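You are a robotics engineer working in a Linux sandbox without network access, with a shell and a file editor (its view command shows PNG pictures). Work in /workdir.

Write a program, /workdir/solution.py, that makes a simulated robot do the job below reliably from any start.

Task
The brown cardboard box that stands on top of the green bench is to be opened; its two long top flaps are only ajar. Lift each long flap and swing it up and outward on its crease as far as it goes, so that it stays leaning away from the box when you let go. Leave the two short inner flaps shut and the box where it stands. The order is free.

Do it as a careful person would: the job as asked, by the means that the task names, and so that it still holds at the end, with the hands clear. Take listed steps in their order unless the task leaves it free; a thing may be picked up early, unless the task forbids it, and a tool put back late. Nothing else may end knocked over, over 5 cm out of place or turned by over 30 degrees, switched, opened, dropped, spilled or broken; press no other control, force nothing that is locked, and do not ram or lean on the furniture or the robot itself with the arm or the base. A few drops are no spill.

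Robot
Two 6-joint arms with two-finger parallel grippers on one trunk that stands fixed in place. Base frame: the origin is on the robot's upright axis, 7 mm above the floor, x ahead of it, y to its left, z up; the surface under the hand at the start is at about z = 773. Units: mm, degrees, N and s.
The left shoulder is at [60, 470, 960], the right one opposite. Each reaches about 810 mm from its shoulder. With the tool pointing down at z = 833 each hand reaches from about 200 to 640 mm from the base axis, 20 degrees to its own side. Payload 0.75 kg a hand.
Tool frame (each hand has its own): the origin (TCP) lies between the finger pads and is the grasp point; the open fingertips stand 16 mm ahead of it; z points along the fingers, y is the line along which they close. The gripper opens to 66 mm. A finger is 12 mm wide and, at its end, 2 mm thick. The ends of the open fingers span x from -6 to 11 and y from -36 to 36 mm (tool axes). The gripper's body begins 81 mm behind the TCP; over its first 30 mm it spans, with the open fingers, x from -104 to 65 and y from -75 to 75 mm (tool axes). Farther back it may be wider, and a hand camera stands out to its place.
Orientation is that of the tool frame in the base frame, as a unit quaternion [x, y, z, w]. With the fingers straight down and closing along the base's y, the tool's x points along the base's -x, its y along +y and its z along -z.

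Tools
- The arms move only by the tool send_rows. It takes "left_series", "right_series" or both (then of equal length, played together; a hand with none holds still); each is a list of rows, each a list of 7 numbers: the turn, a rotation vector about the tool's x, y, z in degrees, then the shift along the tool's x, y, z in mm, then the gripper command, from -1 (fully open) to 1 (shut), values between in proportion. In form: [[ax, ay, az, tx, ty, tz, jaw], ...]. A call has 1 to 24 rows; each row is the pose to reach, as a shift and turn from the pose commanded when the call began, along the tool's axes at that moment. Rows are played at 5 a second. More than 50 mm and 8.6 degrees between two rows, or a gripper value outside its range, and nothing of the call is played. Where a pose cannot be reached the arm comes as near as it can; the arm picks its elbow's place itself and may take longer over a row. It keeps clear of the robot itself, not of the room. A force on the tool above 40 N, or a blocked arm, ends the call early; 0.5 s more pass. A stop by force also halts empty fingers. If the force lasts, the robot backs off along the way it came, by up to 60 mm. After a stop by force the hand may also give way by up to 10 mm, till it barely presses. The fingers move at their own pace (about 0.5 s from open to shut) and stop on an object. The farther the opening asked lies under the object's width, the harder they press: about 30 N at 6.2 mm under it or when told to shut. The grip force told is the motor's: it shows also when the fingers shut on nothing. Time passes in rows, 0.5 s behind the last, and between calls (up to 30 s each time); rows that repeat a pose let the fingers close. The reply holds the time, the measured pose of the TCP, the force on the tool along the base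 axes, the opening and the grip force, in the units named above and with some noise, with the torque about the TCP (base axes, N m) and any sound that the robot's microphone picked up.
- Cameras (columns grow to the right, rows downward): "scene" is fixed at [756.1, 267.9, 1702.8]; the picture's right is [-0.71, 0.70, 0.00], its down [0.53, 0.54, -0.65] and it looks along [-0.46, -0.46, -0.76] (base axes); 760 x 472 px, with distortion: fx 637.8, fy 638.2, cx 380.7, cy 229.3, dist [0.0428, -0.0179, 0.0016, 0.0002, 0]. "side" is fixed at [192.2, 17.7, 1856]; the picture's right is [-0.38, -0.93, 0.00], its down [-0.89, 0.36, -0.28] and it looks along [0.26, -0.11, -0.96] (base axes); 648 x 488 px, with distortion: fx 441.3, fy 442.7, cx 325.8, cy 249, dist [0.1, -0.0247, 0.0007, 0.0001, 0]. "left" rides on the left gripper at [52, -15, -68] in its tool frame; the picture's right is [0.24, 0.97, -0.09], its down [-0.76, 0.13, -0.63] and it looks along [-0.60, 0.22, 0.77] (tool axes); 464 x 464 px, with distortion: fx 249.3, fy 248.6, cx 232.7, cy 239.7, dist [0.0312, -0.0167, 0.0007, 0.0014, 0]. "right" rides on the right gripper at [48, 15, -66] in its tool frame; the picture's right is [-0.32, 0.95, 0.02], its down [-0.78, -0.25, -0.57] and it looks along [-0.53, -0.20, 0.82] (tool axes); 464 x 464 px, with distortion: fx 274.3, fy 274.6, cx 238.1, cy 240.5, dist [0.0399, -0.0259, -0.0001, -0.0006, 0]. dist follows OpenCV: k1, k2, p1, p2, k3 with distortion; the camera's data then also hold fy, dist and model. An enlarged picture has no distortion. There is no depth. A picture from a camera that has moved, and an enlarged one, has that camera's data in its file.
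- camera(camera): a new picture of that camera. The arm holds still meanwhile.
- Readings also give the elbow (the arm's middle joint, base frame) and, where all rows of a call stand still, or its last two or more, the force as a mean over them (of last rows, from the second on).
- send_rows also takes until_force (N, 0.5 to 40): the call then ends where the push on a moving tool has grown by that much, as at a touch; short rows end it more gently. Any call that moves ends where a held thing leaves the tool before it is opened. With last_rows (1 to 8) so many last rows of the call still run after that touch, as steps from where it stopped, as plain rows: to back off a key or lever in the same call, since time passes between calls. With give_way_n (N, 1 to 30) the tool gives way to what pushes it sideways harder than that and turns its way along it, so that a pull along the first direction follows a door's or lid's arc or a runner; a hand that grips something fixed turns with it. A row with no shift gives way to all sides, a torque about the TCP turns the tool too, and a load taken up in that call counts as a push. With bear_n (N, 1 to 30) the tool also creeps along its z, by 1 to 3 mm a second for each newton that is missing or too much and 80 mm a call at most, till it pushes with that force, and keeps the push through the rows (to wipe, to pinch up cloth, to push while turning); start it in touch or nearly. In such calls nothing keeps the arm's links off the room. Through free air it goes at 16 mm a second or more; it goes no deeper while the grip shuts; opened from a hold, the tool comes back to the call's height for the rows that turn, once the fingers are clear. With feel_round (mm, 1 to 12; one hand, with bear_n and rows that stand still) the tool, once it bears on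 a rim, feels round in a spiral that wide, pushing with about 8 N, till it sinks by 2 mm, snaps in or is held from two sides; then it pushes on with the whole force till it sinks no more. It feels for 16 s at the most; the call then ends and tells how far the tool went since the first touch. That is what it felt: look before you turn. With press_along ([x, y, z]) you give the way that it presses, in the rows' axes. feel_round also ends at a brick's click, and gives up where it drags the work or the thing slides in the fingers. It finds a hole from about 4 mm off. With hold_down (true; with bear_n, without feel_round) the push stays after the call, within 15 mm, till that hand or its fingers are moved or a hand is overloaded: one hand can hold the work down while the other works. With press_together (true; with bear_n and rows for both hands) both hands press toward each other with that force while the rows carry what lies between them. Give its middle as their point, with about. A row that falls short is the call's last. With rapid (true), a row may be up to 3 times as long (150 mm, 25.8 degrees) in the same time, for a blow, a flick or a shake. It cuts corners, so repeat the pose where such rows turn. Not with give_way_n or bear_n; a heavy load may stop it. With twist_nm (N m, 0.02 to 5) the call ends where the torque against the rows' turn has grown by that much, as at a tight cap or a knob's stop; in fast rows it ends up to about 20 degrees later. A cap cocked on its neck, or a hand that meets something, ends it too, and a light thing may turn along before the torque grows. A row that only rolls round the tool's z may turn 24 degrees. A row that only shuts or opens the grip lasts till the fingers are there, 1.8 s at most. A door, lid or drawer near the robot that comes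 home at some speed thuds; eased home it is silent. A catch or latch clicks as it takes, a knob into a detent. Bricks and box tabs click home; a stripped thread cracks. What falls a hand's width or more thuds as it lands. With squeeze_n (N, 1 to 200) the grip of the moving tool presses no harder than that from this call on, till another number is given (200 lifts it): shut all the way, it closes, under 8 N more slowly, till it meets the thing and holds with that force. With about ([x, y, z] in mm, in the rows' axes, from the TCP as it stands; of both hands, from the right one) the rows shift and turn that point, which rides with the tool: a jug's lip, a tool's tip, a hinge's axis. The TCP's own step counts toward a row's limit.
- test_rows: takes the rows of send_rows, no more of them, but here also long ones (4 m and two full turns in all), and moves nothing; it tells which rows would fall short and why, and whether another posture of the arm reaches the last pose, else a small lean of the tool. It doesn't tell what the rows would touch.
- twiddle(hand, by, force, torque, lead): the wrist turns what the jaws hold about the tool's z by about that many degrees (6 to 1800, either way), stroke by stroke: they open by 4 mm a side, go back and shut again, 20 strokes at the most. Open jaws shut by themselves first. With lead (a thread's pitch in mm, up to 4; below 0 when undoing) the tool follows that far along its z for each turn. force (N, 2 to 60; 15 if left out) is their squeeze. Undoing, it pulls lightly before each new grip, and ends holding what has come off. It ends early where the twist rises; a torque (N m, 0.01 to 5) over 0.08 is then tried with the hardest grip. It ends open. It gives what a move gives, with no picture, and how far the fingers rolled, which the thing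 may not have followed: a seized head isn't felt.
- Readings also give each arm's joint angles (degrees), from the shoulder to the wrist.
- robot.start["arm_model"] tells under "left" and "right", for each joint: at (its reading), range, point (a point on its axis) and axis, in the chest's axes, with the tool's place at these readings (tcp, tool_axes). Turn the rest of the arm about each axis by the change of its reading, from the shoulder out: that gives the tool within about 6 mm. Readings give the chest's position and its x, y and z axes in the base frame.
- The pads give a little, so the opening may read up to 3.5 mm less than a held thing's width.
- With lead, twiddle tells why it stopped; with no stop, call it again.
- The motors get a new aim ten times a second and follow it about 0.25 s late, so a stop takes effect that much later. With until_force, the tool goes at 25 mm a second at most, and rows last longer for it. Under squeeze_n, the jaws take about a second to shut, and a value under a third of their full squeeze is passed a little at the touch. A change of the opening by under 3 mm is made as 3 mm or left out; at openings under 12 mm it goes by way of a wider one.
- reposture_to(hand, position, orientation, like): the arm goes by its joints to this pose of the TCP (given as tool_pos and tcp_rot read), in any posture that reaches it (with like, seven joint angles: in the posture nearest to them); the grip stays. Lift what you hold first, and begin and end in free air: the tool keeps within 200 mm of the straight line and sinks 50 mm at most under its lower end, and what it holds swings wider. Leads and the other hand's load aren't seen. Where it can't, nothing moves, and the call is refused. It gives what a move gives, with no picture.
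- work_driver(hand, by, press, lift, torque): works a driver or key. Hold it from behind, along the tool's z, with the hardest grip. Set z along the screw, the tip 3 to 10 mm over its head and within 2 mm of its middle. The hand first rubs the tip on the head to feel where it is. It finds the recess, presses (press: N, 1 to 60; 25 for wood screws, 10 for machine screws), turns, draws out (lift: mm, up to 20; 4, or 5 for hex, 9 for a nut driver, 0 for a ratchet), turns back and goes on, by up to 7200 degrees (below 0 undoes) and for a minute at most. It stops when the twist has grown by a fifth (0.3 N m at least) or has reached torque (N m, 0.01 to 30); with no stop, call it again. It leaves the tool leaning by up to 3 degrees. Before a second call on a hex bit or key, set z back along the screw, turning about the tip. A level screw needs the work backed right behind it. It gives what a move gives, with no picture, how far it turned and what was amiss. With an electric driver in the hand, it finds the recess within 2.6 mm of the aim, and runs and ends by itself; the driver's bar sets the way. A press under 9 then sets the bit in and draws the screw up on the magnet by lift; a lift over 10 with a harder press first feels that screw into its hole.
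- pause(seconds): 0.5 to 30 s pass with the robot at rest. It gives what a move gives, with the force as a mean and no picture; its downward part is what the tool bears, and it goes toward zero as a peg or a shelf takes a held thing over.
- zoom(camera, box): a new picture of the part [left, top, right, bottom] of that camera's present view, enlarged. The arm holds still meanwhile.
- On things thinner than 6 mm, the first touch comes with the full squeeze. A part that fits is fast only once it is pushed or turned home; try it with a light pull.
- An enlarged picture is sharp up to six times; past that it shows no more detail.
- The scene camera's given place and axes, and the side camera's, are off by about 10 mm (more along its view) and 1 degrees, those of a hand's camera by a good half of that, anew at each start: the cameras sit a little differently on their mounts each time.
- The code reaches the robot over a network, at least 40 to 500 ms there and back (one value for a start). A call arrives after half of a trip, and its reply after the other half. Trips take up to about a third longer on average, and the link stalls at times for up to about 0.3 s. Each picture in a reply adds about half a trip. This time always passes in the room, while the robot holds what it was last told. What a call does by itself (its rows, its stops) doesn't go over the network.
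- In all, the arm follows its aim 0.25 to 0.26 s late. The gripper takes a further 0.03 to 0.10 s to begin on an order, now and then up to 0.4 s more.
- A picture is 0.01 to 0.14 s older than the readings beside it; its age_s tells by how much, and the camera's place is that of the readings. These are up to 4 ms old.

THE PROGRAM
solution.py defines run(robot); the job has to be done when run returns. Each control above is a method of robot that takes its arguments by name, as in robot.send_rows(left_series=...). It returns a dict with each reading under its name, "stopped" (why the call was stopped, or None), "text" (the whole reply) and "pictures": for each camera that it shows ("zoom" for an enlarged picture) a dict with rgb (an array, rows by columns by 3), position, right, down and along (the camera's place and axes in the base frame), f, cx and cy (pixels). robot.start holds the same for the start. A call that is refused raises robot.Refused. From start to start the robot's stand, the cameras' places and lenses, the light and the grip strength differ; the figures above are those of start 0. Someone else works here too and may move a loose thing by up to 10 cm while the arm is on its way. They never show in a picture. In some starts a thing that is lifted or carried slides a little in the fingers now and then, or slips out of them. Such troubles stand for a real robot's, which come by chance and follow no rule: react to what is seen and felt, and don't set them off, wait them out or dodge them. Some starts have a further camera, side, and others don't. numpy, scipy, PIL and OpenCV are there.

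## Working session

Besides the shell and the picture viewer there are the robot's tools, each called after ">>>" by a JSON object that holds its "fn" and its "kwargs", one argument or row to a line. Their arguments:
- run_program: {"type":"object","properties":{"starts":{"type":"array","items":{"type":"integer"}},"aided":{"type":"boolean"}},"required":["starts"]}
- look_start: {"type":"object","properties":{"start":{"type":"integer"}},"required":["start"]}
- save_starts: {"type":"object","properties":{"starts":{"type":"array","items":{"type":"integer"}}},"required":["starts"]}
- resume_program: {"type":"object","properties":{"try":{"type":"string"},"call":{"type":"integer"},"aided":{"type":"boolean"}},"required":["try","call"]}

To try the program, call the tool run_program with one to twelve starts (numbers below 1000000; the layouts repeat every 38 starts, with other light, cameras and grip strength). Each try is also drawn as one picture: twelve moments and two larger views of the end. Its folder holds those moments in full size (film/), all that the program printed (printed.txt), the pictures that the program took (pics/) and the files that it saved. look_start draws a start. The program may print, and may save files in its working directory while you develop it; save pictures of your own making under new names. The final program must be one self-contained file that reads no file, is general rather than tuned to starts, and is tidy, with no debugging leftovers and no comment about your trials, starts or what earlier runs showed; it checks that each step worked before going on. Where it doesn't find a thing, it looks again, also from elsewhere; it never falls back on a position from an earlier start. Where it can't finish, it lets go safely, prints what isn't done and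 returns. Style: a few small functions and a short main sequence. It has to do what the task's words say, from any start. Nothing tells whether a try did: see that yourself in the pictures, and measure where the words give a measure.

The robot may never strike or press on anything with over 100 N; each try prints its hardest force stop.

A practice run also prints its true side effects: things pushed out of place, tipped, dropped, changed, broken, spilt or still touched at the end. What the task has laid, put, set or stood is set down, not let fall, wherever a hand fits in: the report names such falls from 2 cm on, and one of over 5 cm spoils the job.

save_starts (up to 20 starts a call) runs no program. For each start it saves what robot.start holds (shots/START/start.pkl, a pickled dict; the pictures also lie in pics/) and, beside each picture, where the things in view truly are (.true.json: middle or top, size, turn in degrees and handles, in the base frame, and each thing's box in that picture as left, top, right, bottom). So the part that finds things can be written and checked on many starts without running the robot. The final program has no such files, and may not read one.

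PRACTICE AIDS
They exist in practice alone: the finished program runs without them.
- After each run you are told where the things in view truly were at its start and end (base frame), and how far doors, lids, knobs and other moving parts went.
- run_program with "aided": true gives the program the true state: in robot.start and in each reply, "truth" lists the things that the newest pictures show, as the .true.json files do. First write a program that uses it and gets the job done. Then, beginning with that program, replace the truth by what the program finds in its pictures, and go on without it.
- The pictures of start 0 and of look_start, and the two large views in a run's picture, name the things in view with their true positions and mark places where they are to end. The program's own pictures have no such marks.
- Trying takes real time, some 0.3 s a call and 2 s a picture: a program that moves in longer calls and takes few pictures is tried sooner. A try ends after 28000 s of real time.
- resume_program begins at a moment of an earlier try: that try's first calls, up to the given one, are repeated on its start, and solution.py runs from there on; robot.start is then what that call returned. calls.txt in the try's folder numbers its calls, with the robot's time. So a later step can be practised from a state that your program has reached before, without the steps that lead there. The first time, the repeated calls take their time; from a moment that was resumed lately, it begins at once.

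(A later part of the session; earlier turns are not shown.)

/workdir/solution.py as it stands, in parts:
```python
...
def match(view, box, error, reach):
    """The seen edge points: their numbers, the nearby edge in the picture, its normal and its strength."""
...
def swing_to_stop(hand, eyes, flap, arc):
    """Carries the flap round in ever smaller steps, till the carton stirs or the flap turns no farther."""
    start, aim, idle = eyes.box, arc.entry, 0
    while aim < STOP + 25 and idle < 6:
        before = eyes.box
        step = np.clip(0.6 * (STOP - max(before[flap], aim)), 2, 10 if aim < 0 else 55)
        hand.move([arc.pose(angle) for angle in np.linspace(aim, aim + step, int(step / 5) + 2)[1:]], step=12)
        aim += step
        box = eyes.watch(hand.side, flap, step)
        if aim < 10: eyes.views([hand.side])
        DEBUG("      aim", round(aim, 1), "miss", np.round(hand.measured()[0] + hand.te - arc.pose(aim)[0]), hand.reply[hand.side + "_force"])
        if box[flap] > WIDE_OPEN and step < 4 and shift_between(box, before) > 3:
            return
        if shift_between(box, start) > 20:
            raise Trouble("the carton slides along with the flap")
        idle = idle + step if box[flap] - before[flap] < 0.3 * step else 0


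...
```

```bash
cd /workdir && cat runs/012_start114/log.txt; ls runs/012_start114/pics | grep right.png | head -30
```

```text
find [498.04 -74.51 907.41 -10.06   0.     0.96 -48.94 -47.76] [0.82 0.66 0.79 0.76]
near long flap right 10 35
  watch 0 [498.  -74.5 907.7 -10.    0.    1.  -49.1 -47.9] [0.82 0.79 0.76] 0.3
  tip [-16. -11.  -7.] [-8.6 -2.8 -1.9  5.7 -1.8 -4.7] [0.57]
  watch 0 [498.1 -74.5 907.7 -10.    0.1   1.  -49.1 -48. ] [0.82 0.79 0.76] 0.2
  watch 0 [498.1 -74.6 907.7 -10.1   0.1   1.  -49.1 -48. ] [0.82 0.79 0.77] 0.1
      back 50 miss [ 1.  0. -3.] [-14.8, -2.4, 2.9]
  watch 0 [498.1 -74.5 907.8 -10.    0.1   1.  -49.1 -48. ] [0.81 0.78 0.78] 0.2
      back 25 miss [ 1. -0. -3.] [-14.9, -3.7, 3.8]
  watch 0 [498.1 -74.4 907.9 -10.1   0.1   1.  -49.2 -48.1] [0.81 0.78 0.78] 0.2
      back 0 miss [ 2. -1. -4.] [-14.0, -4.3, 2.2]
  watch 10.0 [498.2 -74.4 907.5 -10.1   0.    1.  -45.6 -48.1] [0.81 0.72 0.77] 0.6
      aim -58.9 miss [  7.   1. -16.] [16.5, 2.1, -7.6]
  watch 10.0 [498.  -74.4 907.6 -10.1   0.    1.  -35.  -48.2] [0.78 0.65 0.78] 0.2
      aim -48.9 miss [  7.   1. -15.] [16.1, 1.1, -7.1]
  watch 10.0 [497.8 -74.4 907.5 -10.   -0.1   1.  -25.4 -48.1] [0.75 0.65 0.79] 0.6
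      aim -38.9 miss [  7.   1. -14.] [16.6, 1.6, -5.4]
  watch 10.0 [497.7 -74.4 907.3 -10.   -0.1   1.  -17.2 -48. ] [0.75 0.65 0.78] 0.4
      aim -28.9 miss [  8.   2. -14.] [16.9, 3.6, -4.9]
  watch 10.0 [497.7 -74.4 907.1 -10.1  -0.2   1.   -8.7 -47.9] [0.76 0.65 0.77] 0.4
      aim -18.9 miss [  7.   1. -13.] [14.6, 2.4, -5.2]
  watch 10.0 [497.5 -74.3 906.7  -9.9  -0.4   1.   -1.5 -47.6] [0.69 0.7  0.74] 1.1
      aim -8.9 miss [  8.   2. -11.] [16.4, 2.7, -3.3]
  watch 10.0 [497.7 -74.4 906.9  -9.9  -0.3   1.    7.7 -47.7] [0.75 0.72 0.73] 0.4
      aim 1.1 miss [  8.   1. -10.] [15.5, 3.8, -4.0]
  watch 31.4 [500.1 -74.7 906.4 -10.    0.3   1.   46.6 -48.9] [0.73 0.75 0.69] 3.3
      aim 32.4 miss [  8.   2. -10.] [15.0, 5.0, -3.2]
  watch 8.0 [500.1 -74.7 906.5 -10.1   0.4   1.   56.7 -49. ] [0.73 0.76 0.71] 0.4
      aim 40.5 miss [ 7.  2. -9.] [15.6, 5.5, -3.5]
  watch 2.0 [500.  -74.7 906.6 -10.1   0.4   1.   58.2 -49.1] [0.73 0.76 0.72] 0.1
      aim 42.5 miss [ 7.  2. -8.] [14.8, 5.0, -3.5]
  watch 2.0 [499.9 -74.7 906.7 -10.1   0.4   1.   60.8 -49. ] [0.73 0.76 0.72] 0.2
      aim 44.5 miss [ 7.  2. -8.] [14.1, 5.4, -3.1]
  watch 2.0 [499.9 -74.6 906.7 -10.1   0.5   1.   61.7 -49. ] [0.73 0.76 0.72] 0.1
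      aim 46.5 miss [ 8.  1. -7.] [13.7, 5.7, -3.3]
  watch 2.0 [498.8 -74.5 907.7 -10.1   0.1   1.   62.4 -48.9] [0.74 0.76 0.72] 2.2
      aim 48.5 miss [ 8.  2. -6.] [14.1, 4.2, 0.1]
  watch 2.0 [496.4 -74.1 910.  -10.1  -0.9   1.   62.6 -48.8] [0.75 0.75 0.72] 5.2
      aim 50.5 miss [ 8.  1. -5.] [14.7, 4.9, -0.7]
find [498.22 -75.41 906.3  -10.01  -0.     0.96  60.34 -48.24] [0.8  0.74 0.82 0.81]
far long flap right 30 22
  watch 0 [498.5 -75.5 906.4 -10.    0.1   1.   60.8 -48.7] [0.8  0.81 0.83] 0.5
  tip [-15.  -2. -12.] [-5.8  4.2 -4.9  5.8 -2.7 -5.4] [0.62]
  watch 0 [498.5 -75.5 906.4 -10.    0.1   1.   60.7 -48.6] [0.79 0.81 0.82] 0.0
  watch 0 [498.5 -75.5 906.4 -10.    0.1   1.   60.7 -48.5] [0.79 0.81 0.82] 0.1
      back 50 miss [ 1. -0. -0.] [-14.3, -3.1, 3.1]
  watch 0 [498.5 -75.5 906.4 -10.    0.1   1.   60.7 -48.6] [0.79 0.81 0.82] 0.0
      back 25 miss [ 1. -0. -1.] [-14.3, -3.7, 2.4]
  watch 0 [498.5 -75.5 906.5 -10.    0.1   1.   60.7 -48.9] [0.79 0.8  0.83] 0.1
      back 0 miss [ 2. -0. -1.] [-14.7, -4.5, 1.9]
  watch 10.0 [499.9 -74.8 906.3  -9.6   0.1   1.   60.8 -44. ] [0.77 0.81 0.83] 3.0
      aim -58.2 miss [ 1.  1. -8.] [-12.9, -0.9, -0.7]
  watch 10.0 [499.9 -74.8 906.3  -9.6   0.2   1.   60.8 -34.6] [0.74 0.83 0.81] 0.2
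      aim -48.2 miss [ 1.  3. -9.] [-11.6, 0.0, -2.1]
  watch 10.0 [499.5 -74.6 906.   -9.6   0.1   1.   60.5 -24.2] [0.77 0.83 0.71] 0.6
      aim -38.2 miss [ 1.  2. -4.] [-14.4, -2.1, 0.1]
  watch 10.0 [499.5 -74.6 906.   -9.6   0.1   1.   60.4 -16.7] [0.79 0.83 0.74] 0.1
      aim -28.2 miss [ 1.  2. -5.] [-16.1, -2.5, -1.1]
  watch 10.0 [499.6 -74.6 906.1  -9.6   0.1   1.   60.4  -9.5] [0.8  0.83 0.76] 0.2
      aim -18.2 miss [ 2.  0. -3.] [-17.0, -4.6, -0.4]
  watch 10.0 [499.8 -74.6 906.1  -9.5   0.2   1.   60.7  -2.4] [0.8  0.85 0.79] 0.3
      aim -8.2 miss [ 2.  0. -4.] [-18.1, -3.5, -0.3]
  watch 10.0 [499.9 -74.7 906.1  -9.6   0.3   1.   60.9   5. ] [0.79 0.85 0.8 ] 0.4
      aim 1.8 miss [ 3.  0. -3.] [-18.7, -4.2, -1.0]
  watch 33.0 [499.8 -74.7 905.7  -9.6   0.4   1.   61.   41.2] [0.82 0.87 0.83] 0.7
      aim 34.8 miss [ 3. -1. -4.] [-19.6, -5.1, -0.8]
  watch 11.3 [499.7 -74.7 905.7  -9.6   0.3   1.   60.8  53.6] [0.82 0.82 0.82] 0.2
      aim 46.0 miss [ 2. -1. -6.] [-22.2, -5.4, -0.7]
  watch 3.9 [499.6 -74.7 905.8  -9.6   0.3   1.   60.6  57.1] [0.82 0.81 0.82] 0.3
      aim 49.9 miss [ 1.  1. -5.] [-22.9, -4.5, 0.8]
  watch 2.0 [499.5 -74.7 905.7  -9.6   0.3   1.   60.6  59.6] [0.82 0.82 0.82] 0.1
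      aim 51.9 miss [ 1.  2. -6.] [-21.6, -5.1, 1.1]
  watch 2.0 [499.5 -74.7 905.8  -9.6   0.2   1.   60.6  59.8] [0.82 0.82 0.82] 0.1
      aim 53.9 miss [ 1.  3. -2.] [-22.6, -2.3, 2.8]
  watch 2.0 [502.3 -75.1 908.4  -9.6   1.3   1.   60.3  60.1] [0.81 0.82 0.81] 5.8
      aim 55.9 miss [ 2.  4. -2.] [-24.6, -2.3, 0.9]
find [499.47 -74.78 906.24  -9.56  -0.     0.96  60.05  60.1 ] [0.84 0.77 0.87 0.87]
000_right.png
006_right.png
014_right.png
025_right.png
030_right.png
035_right.png
040_right.png
045_right.png
050_right.png
055_right.png
060_right.png
065_right.png
070_right.png
106_right.png
114_right.png
125_right.png
130_right.png
135_right.png
140_right.png
145_right.png
150_right.png
155_right.png
160_right.png
165_right.png
170_right.png
202_right.png
```

```bash
cd /workdir && python3 - <<'E'
from PIL import Image
d='runs/012_start114/pics/'
import glob
ids=[30,35,40,45,50,65,130,135,140,145,150,165]
W=Image.new('RGB',(464*4,464*3))
import os
for k,i in enumerate(ids):
    W.paste(Image.open(d+'%03d_right.png'%i),(464*(k%4),464*(k//4)))
W.save('dev/m.png')
E
```

```text
(no output)
```

View /workdir/dev/m.png

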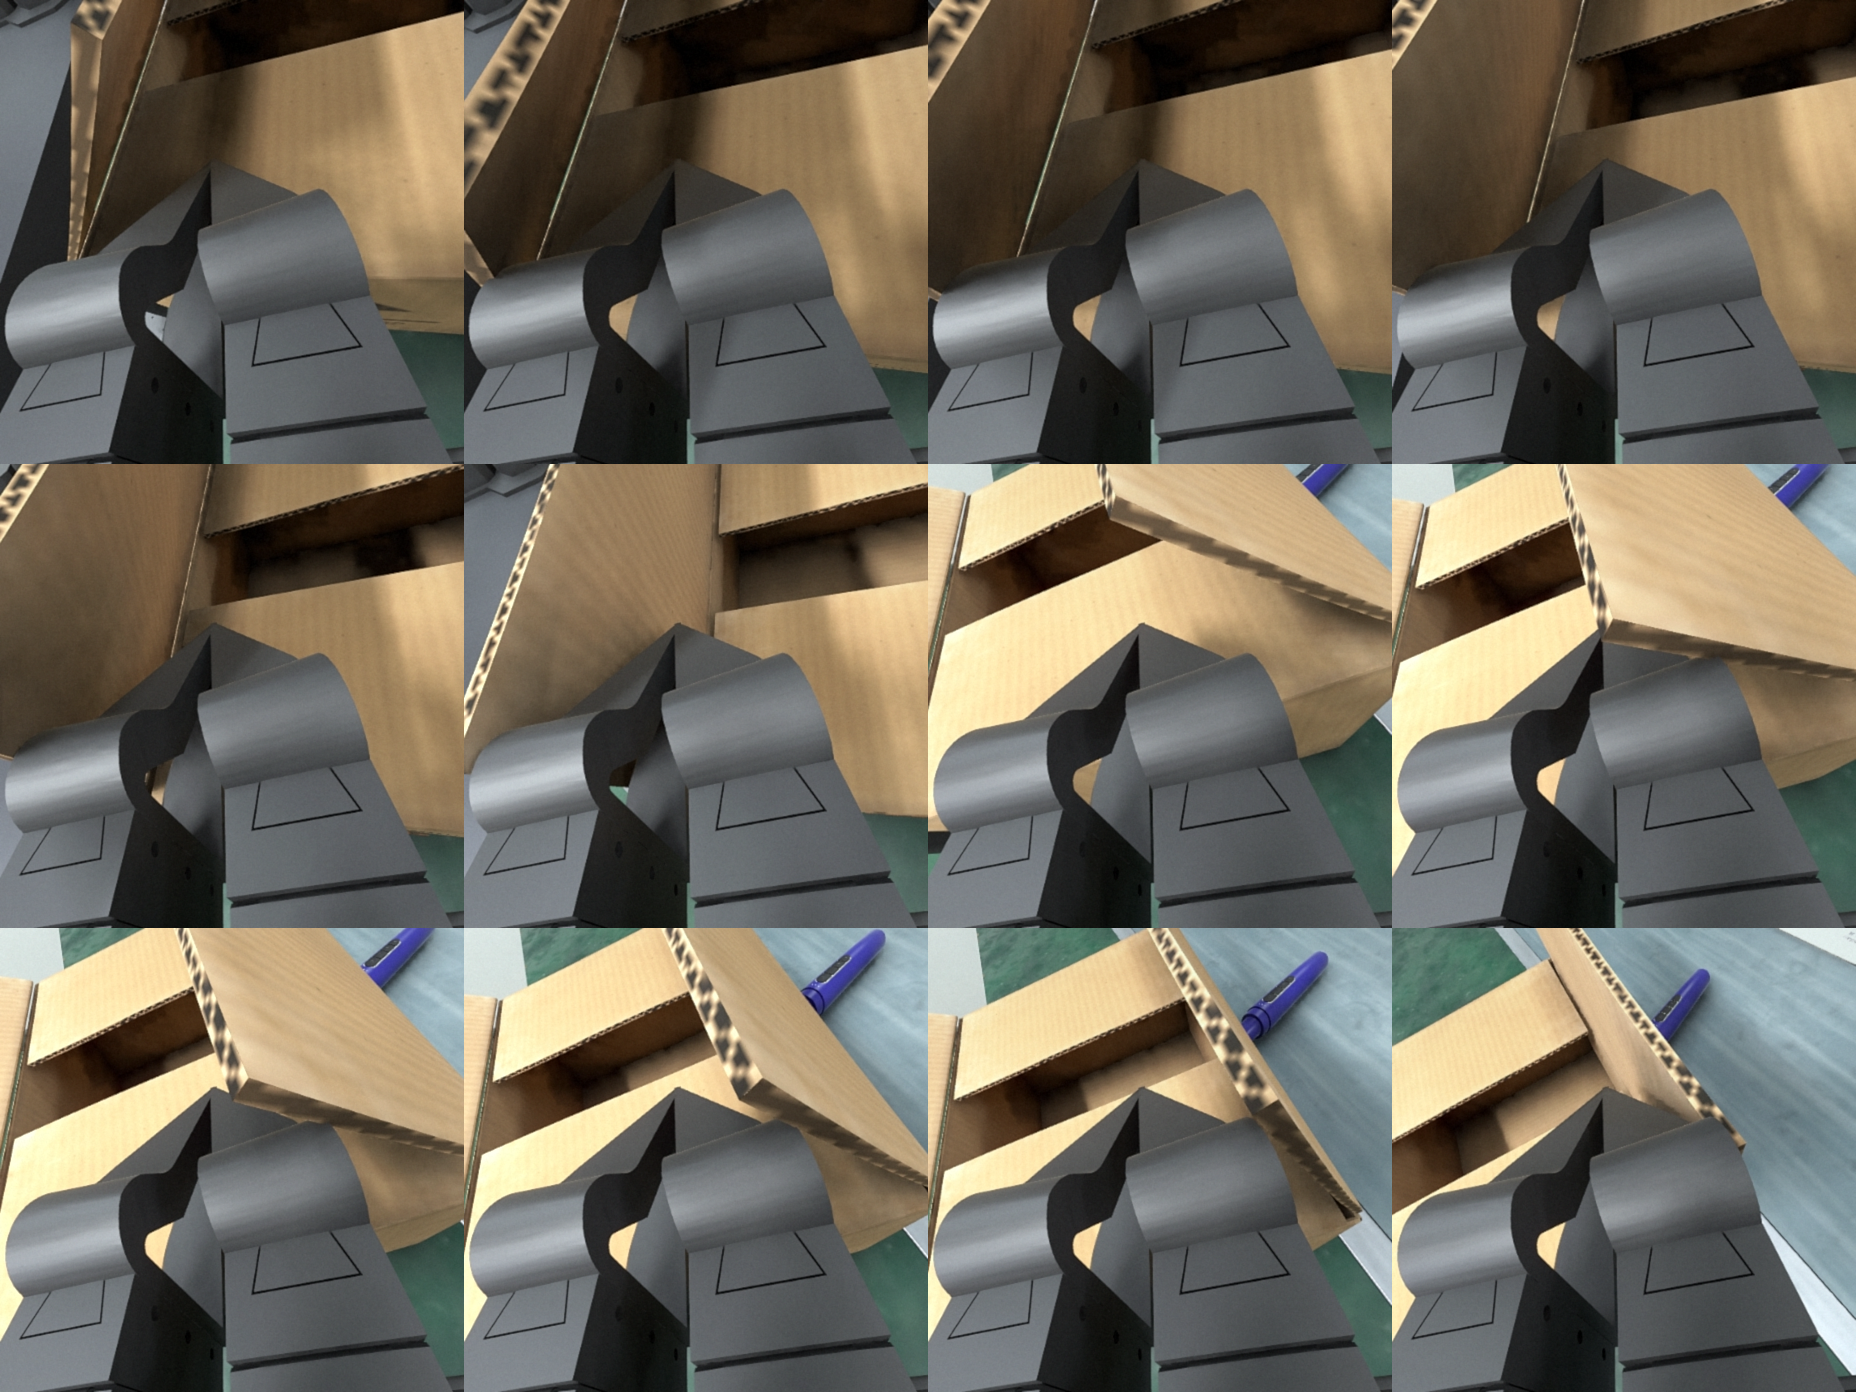

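```bash
cd /workdir && cp dev/sol_v1.py solution.py && sed -i 's/shift_between(box, before) > 3:/shift_between(box, before) > 2:/' solution.py && cat > dev/stat.py <<'E'
import sys,glob,re,numpy as np
for d in sorted(glob.glob('/workdir/runs/%s_start*'%sys.argv[1])):
    L=open(d+'/log.txt').read().split('\n')
    finds=[np.array(l.split('[')[1].split(']')[0].split(),float) for l in L if l.startswith('find')]
    out=[]
    cur=None
    for l in L:
        if 'long flap' in l: out.append('\n    '+l+': ')
        m=re.match(r'  watch (\S+) \[(.*?)\] \[(.*?)\] (\S+)',l)
        if m and float(m[1])>0:
            b=np.array(m[2].split(),float)
            out.append('%.0f/%s '%(b[6] if 'near' in [o for o in out if 'flap' in o][-1] else b[7],m[4]))
    f=finds[-1]-finds[0]
    print(d.split('/')[-1],'shift %.1f turn %.1f'%(np.hypot(*f[:2]),f[3]),'end',finds[-1][6:],''.join(out))
E
python3 dev/stat.py 011
```

```text
011_start114 shift 6.6 turn 0.2 end [59.84 60.05] 
    near long flap right 10 35: -9/10.9 29/0.6 55/3.3 59/0.3 61/0.2 62/0.1 63/4.6 
    far long flap right 20 28: -8/12.2 30/0.2 52/0.3 58/0.3 60/0.1 61/3.3 
011_start116 shift 3.0 turn -0.1 end [61.06 59.95] 
    near long flap left 50 25: -9/1.6 29/1.3 49/2.4 54/0.2 58/0.5 60/0.1 62/0.1 62/0.1 63/2.7 63/8.4 
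    far long flap left 10 11: -5/0.6 25/0.6 43/0.2 52/0.3 55/0.4 57/0.1 60/0.1 61/0.4 60/2.6 60/7.8 
011_start123 shift 7.9 turn -3.1 end [59.82 59.92] 
    near long flap right 10 37: -6/0.9 33/0.6 50/0.4 55/0.1 58/0.1 60/0.2 60/0.6 60/4.0 
    far long flap left 40 17: -9/1.0 32/1.1 50/1.2 58/0.6 59/0.2 60/0.4 60/19.3 
011_start124 shift 2.9 turn -0.4 end [59.31 59.93] 
    near long flap right 30 42: -6/1.5 34/0.9 49/0.5 56/0.1 59/0.1 60/0.4 60/4.5 
    far long flap left 50 19: -8/0.6 29/0.9 50/0.7 56/0.3 58/0.1 58/1.9 58/2.4 59/4.2 
011_start125 shift 6.4 turn 1.2 end [59.39 60.63] 
    near long flap right 30 44: -9/1.3 31/1.0 49/0.2 57/0.2 59/0.1 60/0.1 60/5.5 
    far long flap right 30 17: -3/2.6 31/0.6 50/0.4 56/0.2 58/0.3 60/0.4 61/4.1 
011_start135 shift 2.4 turn 0.0 end [59.3  60.22] 
    near long flap left 10 36: -10/1.7 29/1.9 48/0.4 56/0.2 58/0.1 59/0.1 59/3.6 
    far long flap right 40 18: -7/1.0 33/0.8 53/0.3 57/0.1 59/0.2 59/2.7 60/5.1 
```

>>> {"fn": "run_program", "kwargs": {
  "starts": [190,191,192,193,194,195,196,197,198,199,200,201]
}}

```text
start 190: the program ran to its end; ended at 109 s after 109 calls; force stops 0; side effects: none; picture: runs/013_start190/film.png
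truly, at the start (base frame, mm): cardboard box back flap middle [424.0, -56.0, 957.0], turned to -48.2 degrees (shut -90.0, open 60.0); cardboard box front flap middle [582.0, -85.0, 957.0], turned to -48.2 degrees (shut -90.0, open 60.0); cardboard box left flap middle [484.0, -171.0, 911.0], turned to -90.0 degrees (shut -90.0, open 60.0); cardboard box right flap middle [521.0, 30.0, 911.0], turned to -90.0 degrees (shut -90.0, open 60.0); cardboard box middle [503.0, -71.0, 842.0], turned 80.0 degrees
truly, at the end (base frame, mm): cardboard box back flap middle [324.0, -38.0, 947.0], turned to 60.0 degrees (shut -90.0, open 60.0); cardboard box front flap middle [683.0, -102.0, 947.0], turned to 60.0 degrees (shut -90.0, open 60.0); cardboard box left flap middle [486.0, -171.0, 911.0], turned to -90.0 degrees (shut -90.0, open 60.0)
truly, parts that move: cardboard box back flap turns from -90 (shut) to 60 (open) degrees: -48.2 at the start, -48.2 to 60 on the way, 60 at the end; cardboard box front flap turns from -90 (shut) to 60 (open) degrees: -48.2 at the start, -48.5 to 60 on the way, 60 at the end; cardboard box left flap turns from -90 (shut) to 60 (open) degrees: -90 at the start, -90 to -90 on the way, -90 at the end; cardboard box right flap turns from -90 (shut) to 60 (open) degrees: -90 at the start, -90 to -90 on the way, -90 at the end; finished handle number eleven power button slides from 0 (shut) to 1 (open) mm: -0 at the start, -0 to -0 on the way, -0 at the end; finished handle number eleven mode button slides from 0 (shut) to 1 (open) mm: -0 at the start, -0 to -0 on the way, -0 at the end; finished handle number eleven plus button slides from 0 (shut) to 1 (open) mm: -0 at the start, -0 to -0 on the way, -0 at the end; finished handle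 number eleven minus button slides from 0 (shut) to 1 (open) mm: -0 at the start, -0 to -0 on the way, -0 at the end
The near long flap leans outward by 60 degrees.
The far long flap leans outward by 61 degrees.

start 191: the program ran to its end; ended at 97 s after 115 calls; force stops 0; side effects: none; picture: runs/013_start191/film.png
truly, at the start (base frame, mm): cardboard box back flap middle [361.0, 78.0, 986.0], turned to -48.5 degrees (shut -90.0, open 60.0); cardboard box front flap middle [538.0, 102.0, 986.0], turned to -48.4 degrees (shut -90.0, open 60.0); cardboard box right flap middle [434.0, 203.0, 934.0], turned to -90.0 degrees (shut -90.0, open 60.0); cardboard box left flap middle [465.0, -23.0, 934.0], turned to -90.0 degrees (shut -90.0, open 60.0); cardboard box middle [450.0, 90.0, 858.0], turned 98.0 degrees
truly, at the end (base frame, mm): cardboard box back flap middle [249.0, 63.0, 975.0], turned to 60.0 degrees (shut -90.0, open 60.0); cardboard box front flap middle [650.0, 117.0, 975.0], turned to 60.0 degrees (shut -90.0, open 60.0); cardboard box right flap middle [434.0, 203.0, 934.0], turned to -90.0 degrees (shut -90.0, open 60.0)
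truly, parts that move: cardboard box back flap turns from -90 (shut) to 60 (open) degrees: -48.5 at the start, -48.5 to 60 on the way, 60 at the end; cardboard box front flap turns from -90 (shut) to 60 (open) degrees: -48.4 at the start, -48.8 to 60 on the way, 60 at the end; cardboard box right flap turns from -90 (shut) to 60 (open) degrees: -90 at the start, -90 to -90 on the way, -90 at the end; cardboard box left flap turns from -90 (shut) to 60 (open) degrees: -90 at the start, -90 to -90 on the way, -90 at the end; finished handle number eleven power button slides from 0 (shut) to 1 (open) mm: -0 at the start, -0 to -0 on the way, -0 at the end; finished handle number eleven mode button slides from 0 (shut) to 1 (open) mm: -0 at the start, -0 to -0 on the way, -0 at the end; finished handle number eleven plus button slides from 0 (shut) to 1 (open) mm: -0 at the start, -0 to -0 on the way, -0 at the end; finished handle number eleven minus button slides from 0 (shut) to 1 (open) mm: -0 at the start, -0 to -0 on the way, -0 at the end
The near long flap leans outward by 60 degrees.
The far long flap leans outward by 60 degrees.

start 192: the program ran to its end; ended at 92 s after 113 calls; force stops 0; side effects: none; picture: runs/013_start192/film.png
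truly, at the start (base frame, mm): cardboard box back flap middle [400.0, -59.0, 956.0], turned to -48.1 degrees (shut -90.0, open 60.0); cardboard box front flap middle [541.0, 12.0, 956.0], turned to -48.1 degrees (shut -90.0, open 60.0); cardboard box right flap middle [426.0, 66.0, 910.0], turned to -90.0 degrees (shut -90.0, open 60.0); cardboard box left flap middle [515.0, -113.0, 910.0], turned to -90.0 degrees (shut -90.0, open 60.0); cardboard box middle [470.0, -24.0, 842.0], turned 117.0 degrees
truly, at the end (base frame, mm): cardboard box back flap middle [310.0, -106.0, 945.0], turned to 60.0 degrees (shut -90.0, open 60.0); cardboard box front flap middle [630.0, 54.0, 945.0], turned to 60.0 degrees (shut -90.0, open 60.0)
truly, parts that move: cardboard box back flap turns from -90 (shut) to 60 (open) degrees: -48.1 at the start, -48.1 to 60 on the way, 60 at the end; cardboard box front flap turns from -90 (shut) to 60 (open) degrees: -48.1 at the start, -48.4 to 60 on the way, 60 at the end; cardboard box right flap turns from -90 (shut) to 60 (open) degrees: -90 at the start, -90 to -90 on the way, -90 at the end; cardboard box left flap turns from -90 (shut) to 60 (open) degrees: -90 at the start, -90 to -90 on the way, -90 at the end; finished handle number eleven power button slides from 0 (shut) to 1 (open) mm: -0 at the start, -0 to -0 on the way, -0 at the end; finished handle number eleven mode button slides from 0 (shut) to 1 (open) mm: -0 at the start, -0 to -0 on the way, -0 at the end; finished handle number eleven plus button slides from 0 (shut) to 1 (open) mm: -0 at the start, -0 to -0 on the way, -0 at the end; finished handle number eleven minus button slides from 0 (shut) to 1 (open) mm: -0 at the start, -0 to -0 on the way,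 -0 at the end
The near long flap leans outward by 60 degrees.
The far long flap leans outward by 61 degrees.

start 193: the program ran to its end; ended at 80 s after 109 calls; force stops 0; side effects: none; picture: runs/013_start193/film.png
truly, at the start (base frame, mm): cardboard box back flap middle [405.0, 44.0, 968.0], turned to -48.1 degrees (shut -90.0, open 60.0); cardboard box front flap middle [555.0, 3.0, 968.0], turned to -48.1 degrees (shut -90.0, open 60.0); cardboard box left flap middle [454.0, -72.0, 923.0], turned to -90.0 degrees (shut -90.0, open 60.0); cardboard box right flap middle [506.0, 119.0, 923.0], turned to -90.0 degrees (shut -90.0, open 60.0); cardboard box middle [480.0, 24.0, 856.0], turned 75.0 degrees
truly, at the end (base frame, mm): cardboard box back flap middle [310.0, 70.0, 958.0], turned to 60.0 degrees (shut -90.0, open 60.0); cardboard box front flap middle [651.0, -22.0, 958.0], turned to 60.0 degrees (shut -90.0, open 60.0); cardboard box right flap middle [506.0, 120.0, 923.0], turned to -90.0 degrees (shut -90.0, open 60.0); cardboard box left flap middle [455.0, -71.0, 923.0], turned to -90.0 degrees (shut -90.0, open 60.0)
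truly, parts that move: cardboard box back flap turns from -90 (shut) to 60 (open) degrees: -48.1 at the start, -48.1 to 60 on the way, 60 at the end; cardboard box front flap turns from -90 (shut) to 60 (open) degrees: -48.1 at the start, -48.3 to 60 on the way, 60 at the end; cardboard box left flap turns from -90 (shut) to 60 (open) degrees: -90 at the start, -90 to -90 on the way, -90 at the end; cardboard box right flap turns from -90 (shut) to 60 (open) degrees: -90 at the start, -90 to -90 on the way, -90 at the end; finished handle number eleven power button slides from 0 (shut) to 1 (open) mm: -0 at the start, -0 to -0 on the way, -0 at the end; finished handle number eleven mode button slides from 0 (shut) to 1 (open) mm: -0 at the start, -0 to -0 on the way, -0 at the end; finished handle number eleven plus button slides from 0 (shut) to 1 (open) mm: -0 at the start, -0 to -0 on the way, -0 at the end; finished handle number eleven minus button slides from 0 (shut) to 1 (open) mm: -0 at the start, -0 to -0 on the way, -0 at the end
The near long flap leans outward by 60 degrees.
The far long flap leans outward by 61 degrees.

start 194: the program ran to its end; ended at 102 s after 127 calls; force stops 0; side effects: none; picture: runs/013_start194/film.png
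truly, at the start (base frame, mm): cardboard box back flap middle [363.0, -54.0, 984.0], turned to -48.3 degrees (shut -90.0, open 60.0); cardboard box front flap middle [535.0, -45.0, 984.0], turned to -48.3 degrees (shut -90.0, open 60.0); cardboard box left flap middle [455.0, -160.0, 934.0], turned to -90.0 degrees (shut -90.0, open 60.0); cardboard box right flap middle [443.0, 60.0, 934.0], turned to -90.0 degrees (shut -90.0, open 60.0); cardboard box middle [449.0, -50.0, 859.0], turned 93.0 degrees
truly, at the end (base frame, mm): cardboard box back flap middle [253.0, -60.0, 973.0], turned to 60.0 degrees (shut -90.0, open 60.0); cardboard box front flap middle [645.0, -39.0, 973.0], turned to 60.0 degrees (shut -90.0, open 60.0); cardboard box left flap middle [455.0, -160.0, 934.0], turned to -90.0 degrees (shut -90.0, open 60.0)
truly, parts that move: cardboard box back flap turns from -90 (shut) to 60 (open) degrees: -48.3 at the start, -48.3 to 60 on the way, 60 at the end; cardboard box front flap turns from -90 (shut) to 60 (open) degrees: -48.3 at the start, -48.7 to 60 on the way, 60 at the end; cardboard box left flap turns from -90 (shut) to 60 (open) degrees: -90 at the start, -90 to -90 on the way, -90 at the end; cardboard box right flap turns from -90 (shut) to 60 (open) degrees: -90 at the start, -90 to -90 on the way, -90 at the end; finished handle number eleven power button slides from 0 (shut) to 1 (open) mm: -0 at the start, -0 to -0 on the way, -0 at the end; finished handle number eleven mode button slides from 0 (shut) to 1 (open) mm: -0 at the start, -0 to -0 on the way, -0 at the end
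The near long flap leans outward by 60 degrees.
The far long flap leans outward by 60 degrees.

start 195: the program ran to its end; ended at 117 s after 113 calls; force stops 0; side effects: none; picture: runs/013_start195/film.png
truly, at the start (base frame, mm): cardboard box back flap middle [416.0, -25.0, 963.0], turned to -48.1 degrees (shut -90.0, open 60.0); cardboard box front flap middle [575.0, -28.0, 963.0], turned to -48.1 degrees (shut -90.0, open 60.0); cardboard box left flap middle [494.0, -128.0, 917.0], turned to -90.0 degrees (shut -90.0, open 60.0); cardboard box right flap middle [498.0, 75.0, 917.0], turned to -90.0 degrees (shut -90.0, open 60.0); cardboard box middle [496.0, -27.0, 848.0], turned 89.0 degrees
truly, at the end (base frame, mm): cardboard box back flap middle [316.0, -24.0, 953.0], turned to 60.0 degrees (shut -90.0, open 60.0); cardboard box front flap middle [677.0, -29.0, 953.0], turned to 60.0 degrees (shut -90.0, open 60.0); cardboard box left flap middle [495.0, -128.0, 917.0], turned to -90.0 degrees (shut -90.0, open 60.0); cardboard box right flap middle [498.0, 75.0, 917.0], turned to -90.0 degrees (shut -90.0, open 60.0)
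truly, parts that move: cardboard box back flap turns from -90 (shut) to 60 (open) degrees: -48.1 at the start, -48.1 to 60 on the way, 60 at the end; cardboard box front flap turns from -90 (shut) to 60 (open) degrees: -48.1 at the start, -48.5 to 60 on the way, 60 at the end; cardboard box left flap turns from -90 (shut) to 60 (open) degrees: -90 at the start, -90 to -90 on the way, -90 at the end; cardboard box right flap turns from -90 (shut) to 60 (open) degrees: -90 at the start, -90 to -90 on the way, -90 at the end; finished handle number eleven power button slides from 0 (shut) to 1 (open) mm: -0 at the start, -0 to -0 on the way, -0 at the end; finished handle number eleven mode button slides from 0 (shut) to 1 (open) mm: -0 at the start, -0 to -0 on the way, -0 at the end; finished handle number eleven plus button slides from 0 (shut) to 1 (open) mm: -0 at the start, -0 to -0 on the way, -0 at the end; finished handle number eleven minus button slides from 0 (shut) to 1 (open) mm: -0 at the start, -0 to -0 on the way, -0 at the end
The near long flap leans outward by 60 degrees.
The far long flap leans outward by 61 degrees.

start 196: the program ran to its end; ended at 127 s after 110 calls; force stops 0; side effects: none; picture: runs/013_start196/film.png
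truly, at the start (base frame, mm): cardboard box back flap middle [352.0, -106.0, 971.0], turned to -48.2 degrees (shut -90.0, open 60.0); cardboard box front flap middle [519.0, -107.0, 971.0], turned to -48.2 degrees (shut -90.0, open 60.0); cardboard box left flap middle [435.0, -213.0, 923.0], turned to -90.0 degrees (shut -90.0, open 60.0); cardboard box right flap middle [436.0, 0.0, 923.0], turned to -90.0 degrees (shut -90.0, open 60.0); cardboard box middle [435.0, -106.0, 851.0], turned 90.0 degrees
truly, at the end (base frame, mm): cardboard box back flap middle [246.0, -109.0, 960.0], turned to 60.0 degrees (shut -90.0, open 60.0); cardboard box front flap middle [624.0, -107.0, 960.0], turned to 60.0 degrees (shut -90.0, open 60.0); cardboard box left flap middle [435.0, -214.0, 923.0], turned to -90.0 degrees (shut -90.0, open 60.0)
truly, parts that move: cardboard box back flap turns from -90 (shut) to 60 (open) degrees: -48.2 at the start, -48.2 to 60 on the way, 60 at the end; cardboard box front flap turns from -90 (shut) to 60 (open) degrees: -48.2 at the start, -48.6 to 60 on the way, 60 at the end; cardboard box left flap turns from -90 (shut) to 60 (open) degrees: -90 at the start, -90 to -90 on the way, -90 at the end; cardboard box right flap turns from -90 (shut) to 60 (open) degrees: -90 at the start, -90 to -90 on the way, -90 at the end; finished handle number eleven plus button slides from 0 (shut) to 1 (open) mm: -0 at the start, -0 to -0 on the way, -0 at the end; finished handle number eleven mode button slides from 0 (shut) to 1 (open) mm: -0 at the start, -0 to -0 on the way, -0 at the end; finished handle number eleven minus button slides from 0 (shut) to 1 (open) mm: -0 at the start, -0 to -0 on the way, -0 at the end; finished handle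 number eleven power button slides from 0 (shut) to 1 (open) mm: -0 at the start, -0 to -0 on the way, -0 at the end
The near long flap leans outward by 60 degrees.
The far long flap leans outward by 59 degrees.

start 197: the program ran to its end; ended at 126 s after 113 calls; force stops 0; side effects: none; picture: runs/013_start197/film.png
truly, at the start (base frame, mm): cardboard box back flap middle [415.0, 33.0, 970.0], turned to -48.2 degrees (shut -90.0, open 60.0); cardboard box front flap middle [579.0, 60.0, 970.0], turned to -48.2 degrees (shut -90.0, open 60.0); cardboard box right flap middle [480.0, 151.0, 922.0], turned to -90.0 degrees (shut -90.0, open 60.0); cardboard box left flap middle [515.0, -58.0, 922.0], turned to -90.0 degrees (shut -90.0, open 60.0); cardboard box middle [497.0, 46.0, 850.0], turned 99.0 degrees
truly, at the end (base frame, mm): cardboard box back flap middle [311.0, 15.0, 959.0], turned to 60.0 degrees (shut -90.0, open 60.0); cardboard box front flap middle [683.0, 77.0, 959.0], turned to 60.0 degrees (shut -90.0, open 60.0); cardboard box right flap middle [480.0, 151.0, 922.0], turned to -90.0 degrees (shut -90.0, open 60.0); cardboard box left flap middle [515.0, -58.0, 922.0], turned to -90.0 degrees (shut -90.0, open 60.0)
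truly, parts that move: cardboard box back flap turns from -90 (shut) to 60 (open) degrees: -48.2 at the start, -48.2 to 60 on the way, 60 at the end; cardboard box front flap turns from -90 (shut) to 60 (open) degrees: -48.2 at the start, -48.6 to 60 on the way, 60 at the end; cardboard box right flap turns from -90 (shut) to 60 (open) degrees: -90 at the start, -90 to -90 on the way, -90 at the end; cardboard box left flap turns from -90 (shut) to 60 (open) degrees: -90 at the start, -90 to -90 on the way, -90 at the end; finished handle number eleven power button slides from 0 (shut) to 1 (open) mm: -0 at the start, -0 to -0 on the way, -0 at the end; finished handle number eleven mode button slides from 0 (shut) to 1 (open) mm: -0 at the start, -0 to -0 on the way, -0 at the end; finished handle number eleven plus button slides from 0 (shut) to 1 (open) mm: -0 at the start, -0 to -0 on the way, -0 at the end; finished handle number eleven minus button slides from 0 (shut) to 1 (open) mm: -0 at the start, -0 to -0 on the way, -0 at the end
The near long flap leans outward by 60 degrees.
The far long flap leans outward by 61 degrees.

start 198: the program ran to its end; ended at 101 s after 109 calls; force stops 0; side effects: none; picture: runs/013_start198/film.png
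truly, at the start (base frame, mm): cardboard box back flap middle [393.0, -44.0, 967.0], turned to -48.2 degrees (shut -90.0, open 60.0); cardboard box front flap middle [554.0, -58.0, 967.0], turned to -48.2 degrees (shut -90.0, open 60.0); cardboard box right flap middle [482.0, 52.0, 920.0], turned to -90.0 degrees (shut -90.0, open 60.0); cardboard box left flap middle [465.0, -155.0, 920.0], turned to -90.0 degrees (shut -90.0, open 60.0); cardboard box middle [473.0, -51.0, 850.0], turned 85.0 degrees
truly, at the end (base frame, mm): cardboard box back flap middle [290.0, -36.0, 956.0], turned to 60.0 degrees (shut -90.0, open 60.0); cardboard box front flap middle [657.0, -67.0, 956.0], turned to 60.0 degrees (shut -90.0, open 60.0); cardboard box left flap middle [465.0, -154.0, 920.0], turned to -90.0 degrees (shut -90.0, open 60.0)
truly, parts that move: cardboard box back flap turns from -90 (shut) to 60 (open) degrees: -48.2 at the start, -48.2 to 60 on the way, 60 at the end; cardboard box front flap turns from -90 (shut) to 60 (open) degrees: -48.2 at the start, -48.5 to 60 on the way, 60 at the end; cardboard box right flap turns from -90 (shut) to 60 (open) degrees: -90 at the start, -90 to -90 on the way, -90 at the end; cardboard box left flap turns from -90 (shut) to 60 (open) degrees: -90 at the start, -90 to -90 on the way, -90 at the end; finished handle number eleven power button slides from 0 (shut) to 1 (open) mm: -0 at the start, -0 to -0 on the way, -0 at the end; finished handle number eleven mode button slides from 0 (shut) to 1 (open) mm: -0 at the start, -0 to -0 on the way, -0 at the end; finished handle number eleven plus button slides from 0 (shut) to 1 (open) mm: -0 at the start, -0 to -0 on the way, -0 at the end; finished handle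 number eleven minus button slides from 0 (shut) to 1 (open) mm: -0 at the start, -0 to -0 on the way, -0 at the end
The near long flap leans outward by 60 degrees.
The far long flap leans outward by 60 degrees.

start 199: the program ran to its end; ended at 108 s after 101 calls; force stops 0; side effects: none; picture: runs/013_start199/film.png
truly, at the start (base frame, mm): cardboard box back flap middle [382.0, 10.0, 979.0], turned to -48.2 degrees (shut -90.0, open 60.0); cardboard box front flap middle [551.0, 10.0, 979.0], turned to -48.2 degrees (shut -90.0, open 60.0); cardboard box left flap middle [466.0, -98.0, 930.0], turned to -90.0 degrees (shut -90.0, open 60.0); cardboard box right flap middle [466.0, 118.0, 930.0], turned to -90.0 degrees (shut -90.0, open 60.0); cardboard box middle [466.0, 10.0, 858.0], turned 90.0 degrees
truly, at the end (base frame, mm): cardboard box back flap middle [274.0, 15.0, 968.0], turned to 60.0 degrees (shut -90.0, open 60.0); cardboard box front flap middle [657.0, 9.0, 968.0], turned to 60.0 degrees (shut -90.0, open 60.0); cardboard box right flap middle [467.0, 119.0, 930.0], turned to -90.0 degrees (shut -90.0, open 60.0); cardboard box left flap middle [464.0, -96.0, 930.0], turned to -90.0 degrees (shut -90.0, open 60.0)
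truly, parts that move: cardboard box back flap turns from -90 (shut) to 60 (open) degrees: -48.2 at the start, -48.2 to 60 on the way, 60 at the end; cardboard box front flap turns from -90 (shut) to 60 (open) degrees: -48.2 at the start, -48.6 to 60 on the way, 60 at the end; cardboard box left flap turns from -90 (shut) to 60 (open) degrees: -90 at the start, -90 to -90 on the way, -90 at the end; cardboard box right flap turns from -90 (shut) to 60 (open) degrees: -90 at the start, -90 to -90 on the way, -90 at the end; finished handle number eleven power button slides from 0 (shut) to 1 (open) mm: -0 at the start, -0 to -0 on the way, -0 at the end; finished handle number eleven mode button slides from 0 (shut) to 1 (open) mm: -0 at the start, -0 to -0 on the way, -0 at the end; finished handle number eleven plus button slides from 0 (shut) to 1 (open) mm: -0 at the start, -0 to -0 on the way, -0 at the end; finished handle number eleven minus button slides from 0 (shut) to 1 (open) mm: -0 at the start, -0 to -0 on the way, -0 at the end
The near long flap leans outward by 60 degrees.
The far long flap leans outward by 60 degrees.

start 200: the program ran to its end; ended at 102 s after 105 calls; force stops 0; side effects: none; picture: runs/013_start200/film.png
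truly, at the start (base frame, mm): cardboard box back flap middle [390.0, 120.0, 980.0], turned to -48.3 degrees (shut -90.0, open 60.0); cardboard box front flap middle [559.0, 103.0, 980.0], turned to -48.3 degrees (shut -90.0, open 60.0); cardboard box right flap middle [485.0, 219.0, 931.0], turned to -90.0 degrees (shut -90.0, open 60.0); cardboard box left flap middle [464.0, 4.0, 931.0], turned to -90.0 degrees (shut -90.0, open 60.0); cardboard box middle [474.0, 111.0, 858.0], turned 84.0 degrees
truly, at the end (base frame, mm): cardboard box back flap middle [283.0, 131.0, 969.0], turned to 60.0 degrees (shut -90.0, open 60.0); cardboard box front flap middle [667.0, 92.0, 969.0], turned to 60.0 degrees (shut -90.0, open 60.0); cardboard box right flap middle [485.0, 219.0, 931.0], turned to -90.0 degrees (shut -90.0, open 60.0)
truly, parts that move: cardboard box back flap turns from -90 (shut) to 60 (open) degrees: -48.3 at the start, -48.3 to 60 on the way, 60 at the end; cardboard box front flap turns from -90 (shut) to 60 (open) degrees: -48.3 at the start, -48.6 to 60 on the way, 60 at the end; cardboard box right flap turns from -90 (shut) to 60 (open) degrees: -90 at the start, -90 to -90 on the way, -90 at the end; cardboard box left flap turns from -90 (shut) to 60 (open) degrees: -90 at the start, -90 to -90 on the way, -90 at the end; finished handle number eleven power button slides from 0 (shut) to 1 (open) mm: -0 at the start, -0 to -0 on the way, -0 at the end; finished handle number eleven mode button slides from 0 (shut) to 1 (open) mm: -0 at the start, -0 to -0 on the way, -0 at the end
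The near long flap leans outward by 60 degrees.
The far long flap leans outward by 61 degrees.

start 201: the program ran to its end; ended at 133 s after 105 calls; force stops 0; side effects: none; picture: runs/013_start201/film.png
truly, at the start (base frame, mm): cardboard box back flap middle [391.0, 49.0, 977.0], turned to -48.2 degrees (shut -90.0, open 60.0); cardboard box front flap middle [555.0, 25.0, 977.0], turned to -48.2 degrees (shut -90.0, open 60.0); cardboard box left flap middle [458.0, -67.0, 929.0], turned to -90.0 degrees (shut -90.0, open 60.0); cardboard box right flap middle [488.0, 141.0, 929.0], turned to -90.0 degrees (shut -90.0, open 60.0); cardboard box middle [473.0, 37.0, 858.0], turned 82.0 degrees
truly, at the end (base frame, mm): cardboard box back flap middle [284.0, 49.0, 966.0], turned to 60.0 degrees (shut -90.0, open 60.0); cardboard box front flap middle [658.0, 13.0, 966.0], turned to 60.0 degrees (shut -90.0, open 60.0); cardboard box right flap middle [481.0, 136.0, 929.0], turned to -90.0 degrees (shut -90.0, open 60.0); cardboard box left flap middle [461.0, -74.0, 929.0], turned to -90.0 degrees (shut -90.0, open 60.0)
truly, parts that move: cardboard box back flap turns from -90 (shut) to 60 (open) degrees: -48.2 at the start, -48.2 to 60 on the way, 60 at the end; cardboard box front flap turns from -90 (shut) to 60 (open) degrees: -48.2 at the start, -48.7 to 60 on the way, 60 at the end; cardboard box left flap turns from -90 (shut) to 60 (open) degrees: -90 at the start, -90 to -90 on the way, -90 at the end; cardboard box right flap turns from -90 (shut) to 60 (open) degrees: -90 at the start, -90 to -90 on the way, -90 at the end; finished handle number eleven power button slides from 0 (shut) to 1 (open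) mm: -0 at the start, -0 to -0 on the way, -0 at the end; finished handle number eleven mode button slides from 0 (shut) to 1 (open) mm: -0 at the start, -0 to -0 on the way, -0 at the end; finished handle number eleven plus button slides from 0 (shut) to 1 (open) mm: -0 at the start, -0 to -0 on the way, -0 at the end; finished handle number eleven minus button slides from 0 (shut) to 1 (open) mm: -0 at the start, -0 to -0 on the way, -0 at the end
The near long flap leans outward by 59 degrees.
The far long flap leans outward by 60 degrees.
```

```bash
cd /workdir && python3 dev/stat.py 013
```

```text
013_start190 shift 6.0 turn 0.3 end [60.04 60.55] 
    near long flap right 10 35: -8/0.7 29/2.0 50/0.4 57/0.1 59/0.1 61/0.2 61/2.8 
    far long flap right 30 22: -2/3.3 32/0.7 50/0.5 55/0.1 58/0.3 60/0.1 62/0.3 62/4.5 
013_start191 shift 1.2 turn -0.3 end [59.88 59.54] 
    near long flap right 10 35: -12/0.5 32/2.7 49/1.1 56/0.9 58/0.5 60/0.2 61/0.2 61/4.7 
    far long flap left 30 29: -6/1.6 27/0.2 44/0.5 53/0.4 56/0.1 58/0.5 58/0.7 59/5.6 
013_start192 shift 2.6 turn 0.2 end [60. 61.] 
    near long flap left 50 25: -7/3.7 33/1.3 51/2.1 57/0.8 58/0.1 58/0.3 60/0.2 62/0.2 62/2.7 
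    far long flap left 10 11: -6/2.0 29/0.7 48/0.3 56/0.2 58/0.1 60/0.2 60/2.2 
013_start193 shift 2.4 turn 0.4 end [59.67 60.63] 
    near long flap right 30 34: -7/0.4 33/1.1 50/0.5 56/0.1 58/0.1 60/0.2 61/0.5 61/3.3 
    far long flap right 10 24: -1/3.1 33/0.8 47/0.2 55/0.5 58/0.2 60/0.1 61/2.0 
013_start194 shift 1.5 turn -0.0 end [59.61 59.97] 
    near long flap right 10 27: -4/1.3 30/0.6 46/0.8 54/0.1 56/0.1 58/0.1 60/0.2 61/0.0 61/3.5 
    far long flap right 40 16: -10/2.2 23/1.7 42/1.8 50/0.3 54/0.1 56/0.1 57/0.1 59/0.1 59/1.5 60/5.8 
013_start195 shift 4.3 turn 0.5 end [59.67 60.52] 
    near long flap left 10 37: -9/0.5 29/1.0 49/0.4 56/0.4 58/0.2 60/0.3 61/1.6 61/5.4 
    far long flap right 40 14: -6/2.5 28/1.6 46/0.6 54/0.5 57/0.1 59/0.2 59/1.7 58/3.3 
013_start196 shift 3.0 turn 0.6 end [60.26 59.25] 
    near long flap left 30 46: -6/1.9 33/2.2 51/0.8 56/0.4 58/0.1 61/0.2 61/0.1 61/6.9 
    far long flap right 30 33: -6/2.3 26/1.0 45/0.5 54/0.3 57/0.0 59/0.1 59/2.5 
013_start197 shift 4.4 turn 0.0 end [59.52 60.76] 
    near long flap left 10 31: -7/0.3 31/0.9 50/1.0 56/0.3 59/0.1 60/0.1 62/0.9 62/5.2 
    far long flap left 30 22: -2/1.3 30/0.9 48/0.3 55/0.1 58/0.2 61/0.2 60/1.1 61/6.1 
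013_start198 shift 5.1 turn 0.3 end [60.21 60.19] 
    near long flap left 10 36: -6/1.3 32/1.5 48/1.4 56/0.3 58/0.1 60/0.6 61/0.3 62/4.2 
    far long flap right 30 25: -4/1.4 28/0.6 46/0.3 54/0.2 57/0.2 59/0.1 59/2.8 
013_start199 shift 3.5 turn -0.8 end [59.88 60.16] 
    near long flap right 10 37: -11/0.6 36/1.3 53/1.2 58/0.3 60/0.3 61/0.1 61/3.4 
    far long flap left 40 15: -8/1.5 32/0.7 51/0.7 57/0.3 59/0.4 59/5.0 
013_start200 shift 6.7 turn 0.1 end [60.29 60.66] 
    near long flap right 30 40: -13/1.1 35/1.7 53/0.6 58/0.3 60/0.1 61/2.1 
    far long flap left 50 19: -6/0.7 25/1.8 48/2.0 56/0.5 59/0.2 60/0.2 61/1.3 61/2.2 
013_start201 shift 6.5 turn 2.7 end [59.31 60.28] 
    near long flap right 30 43: -13/2.4 31/3.4 50/0.6 58/0.3 60/0.1 61/0.1 61/5.8 
    far long flap right 30 17: -2/1.1 32/1.5 48/0.7 56/0.4 58/0.2 59/0.3 60/15.6 
```

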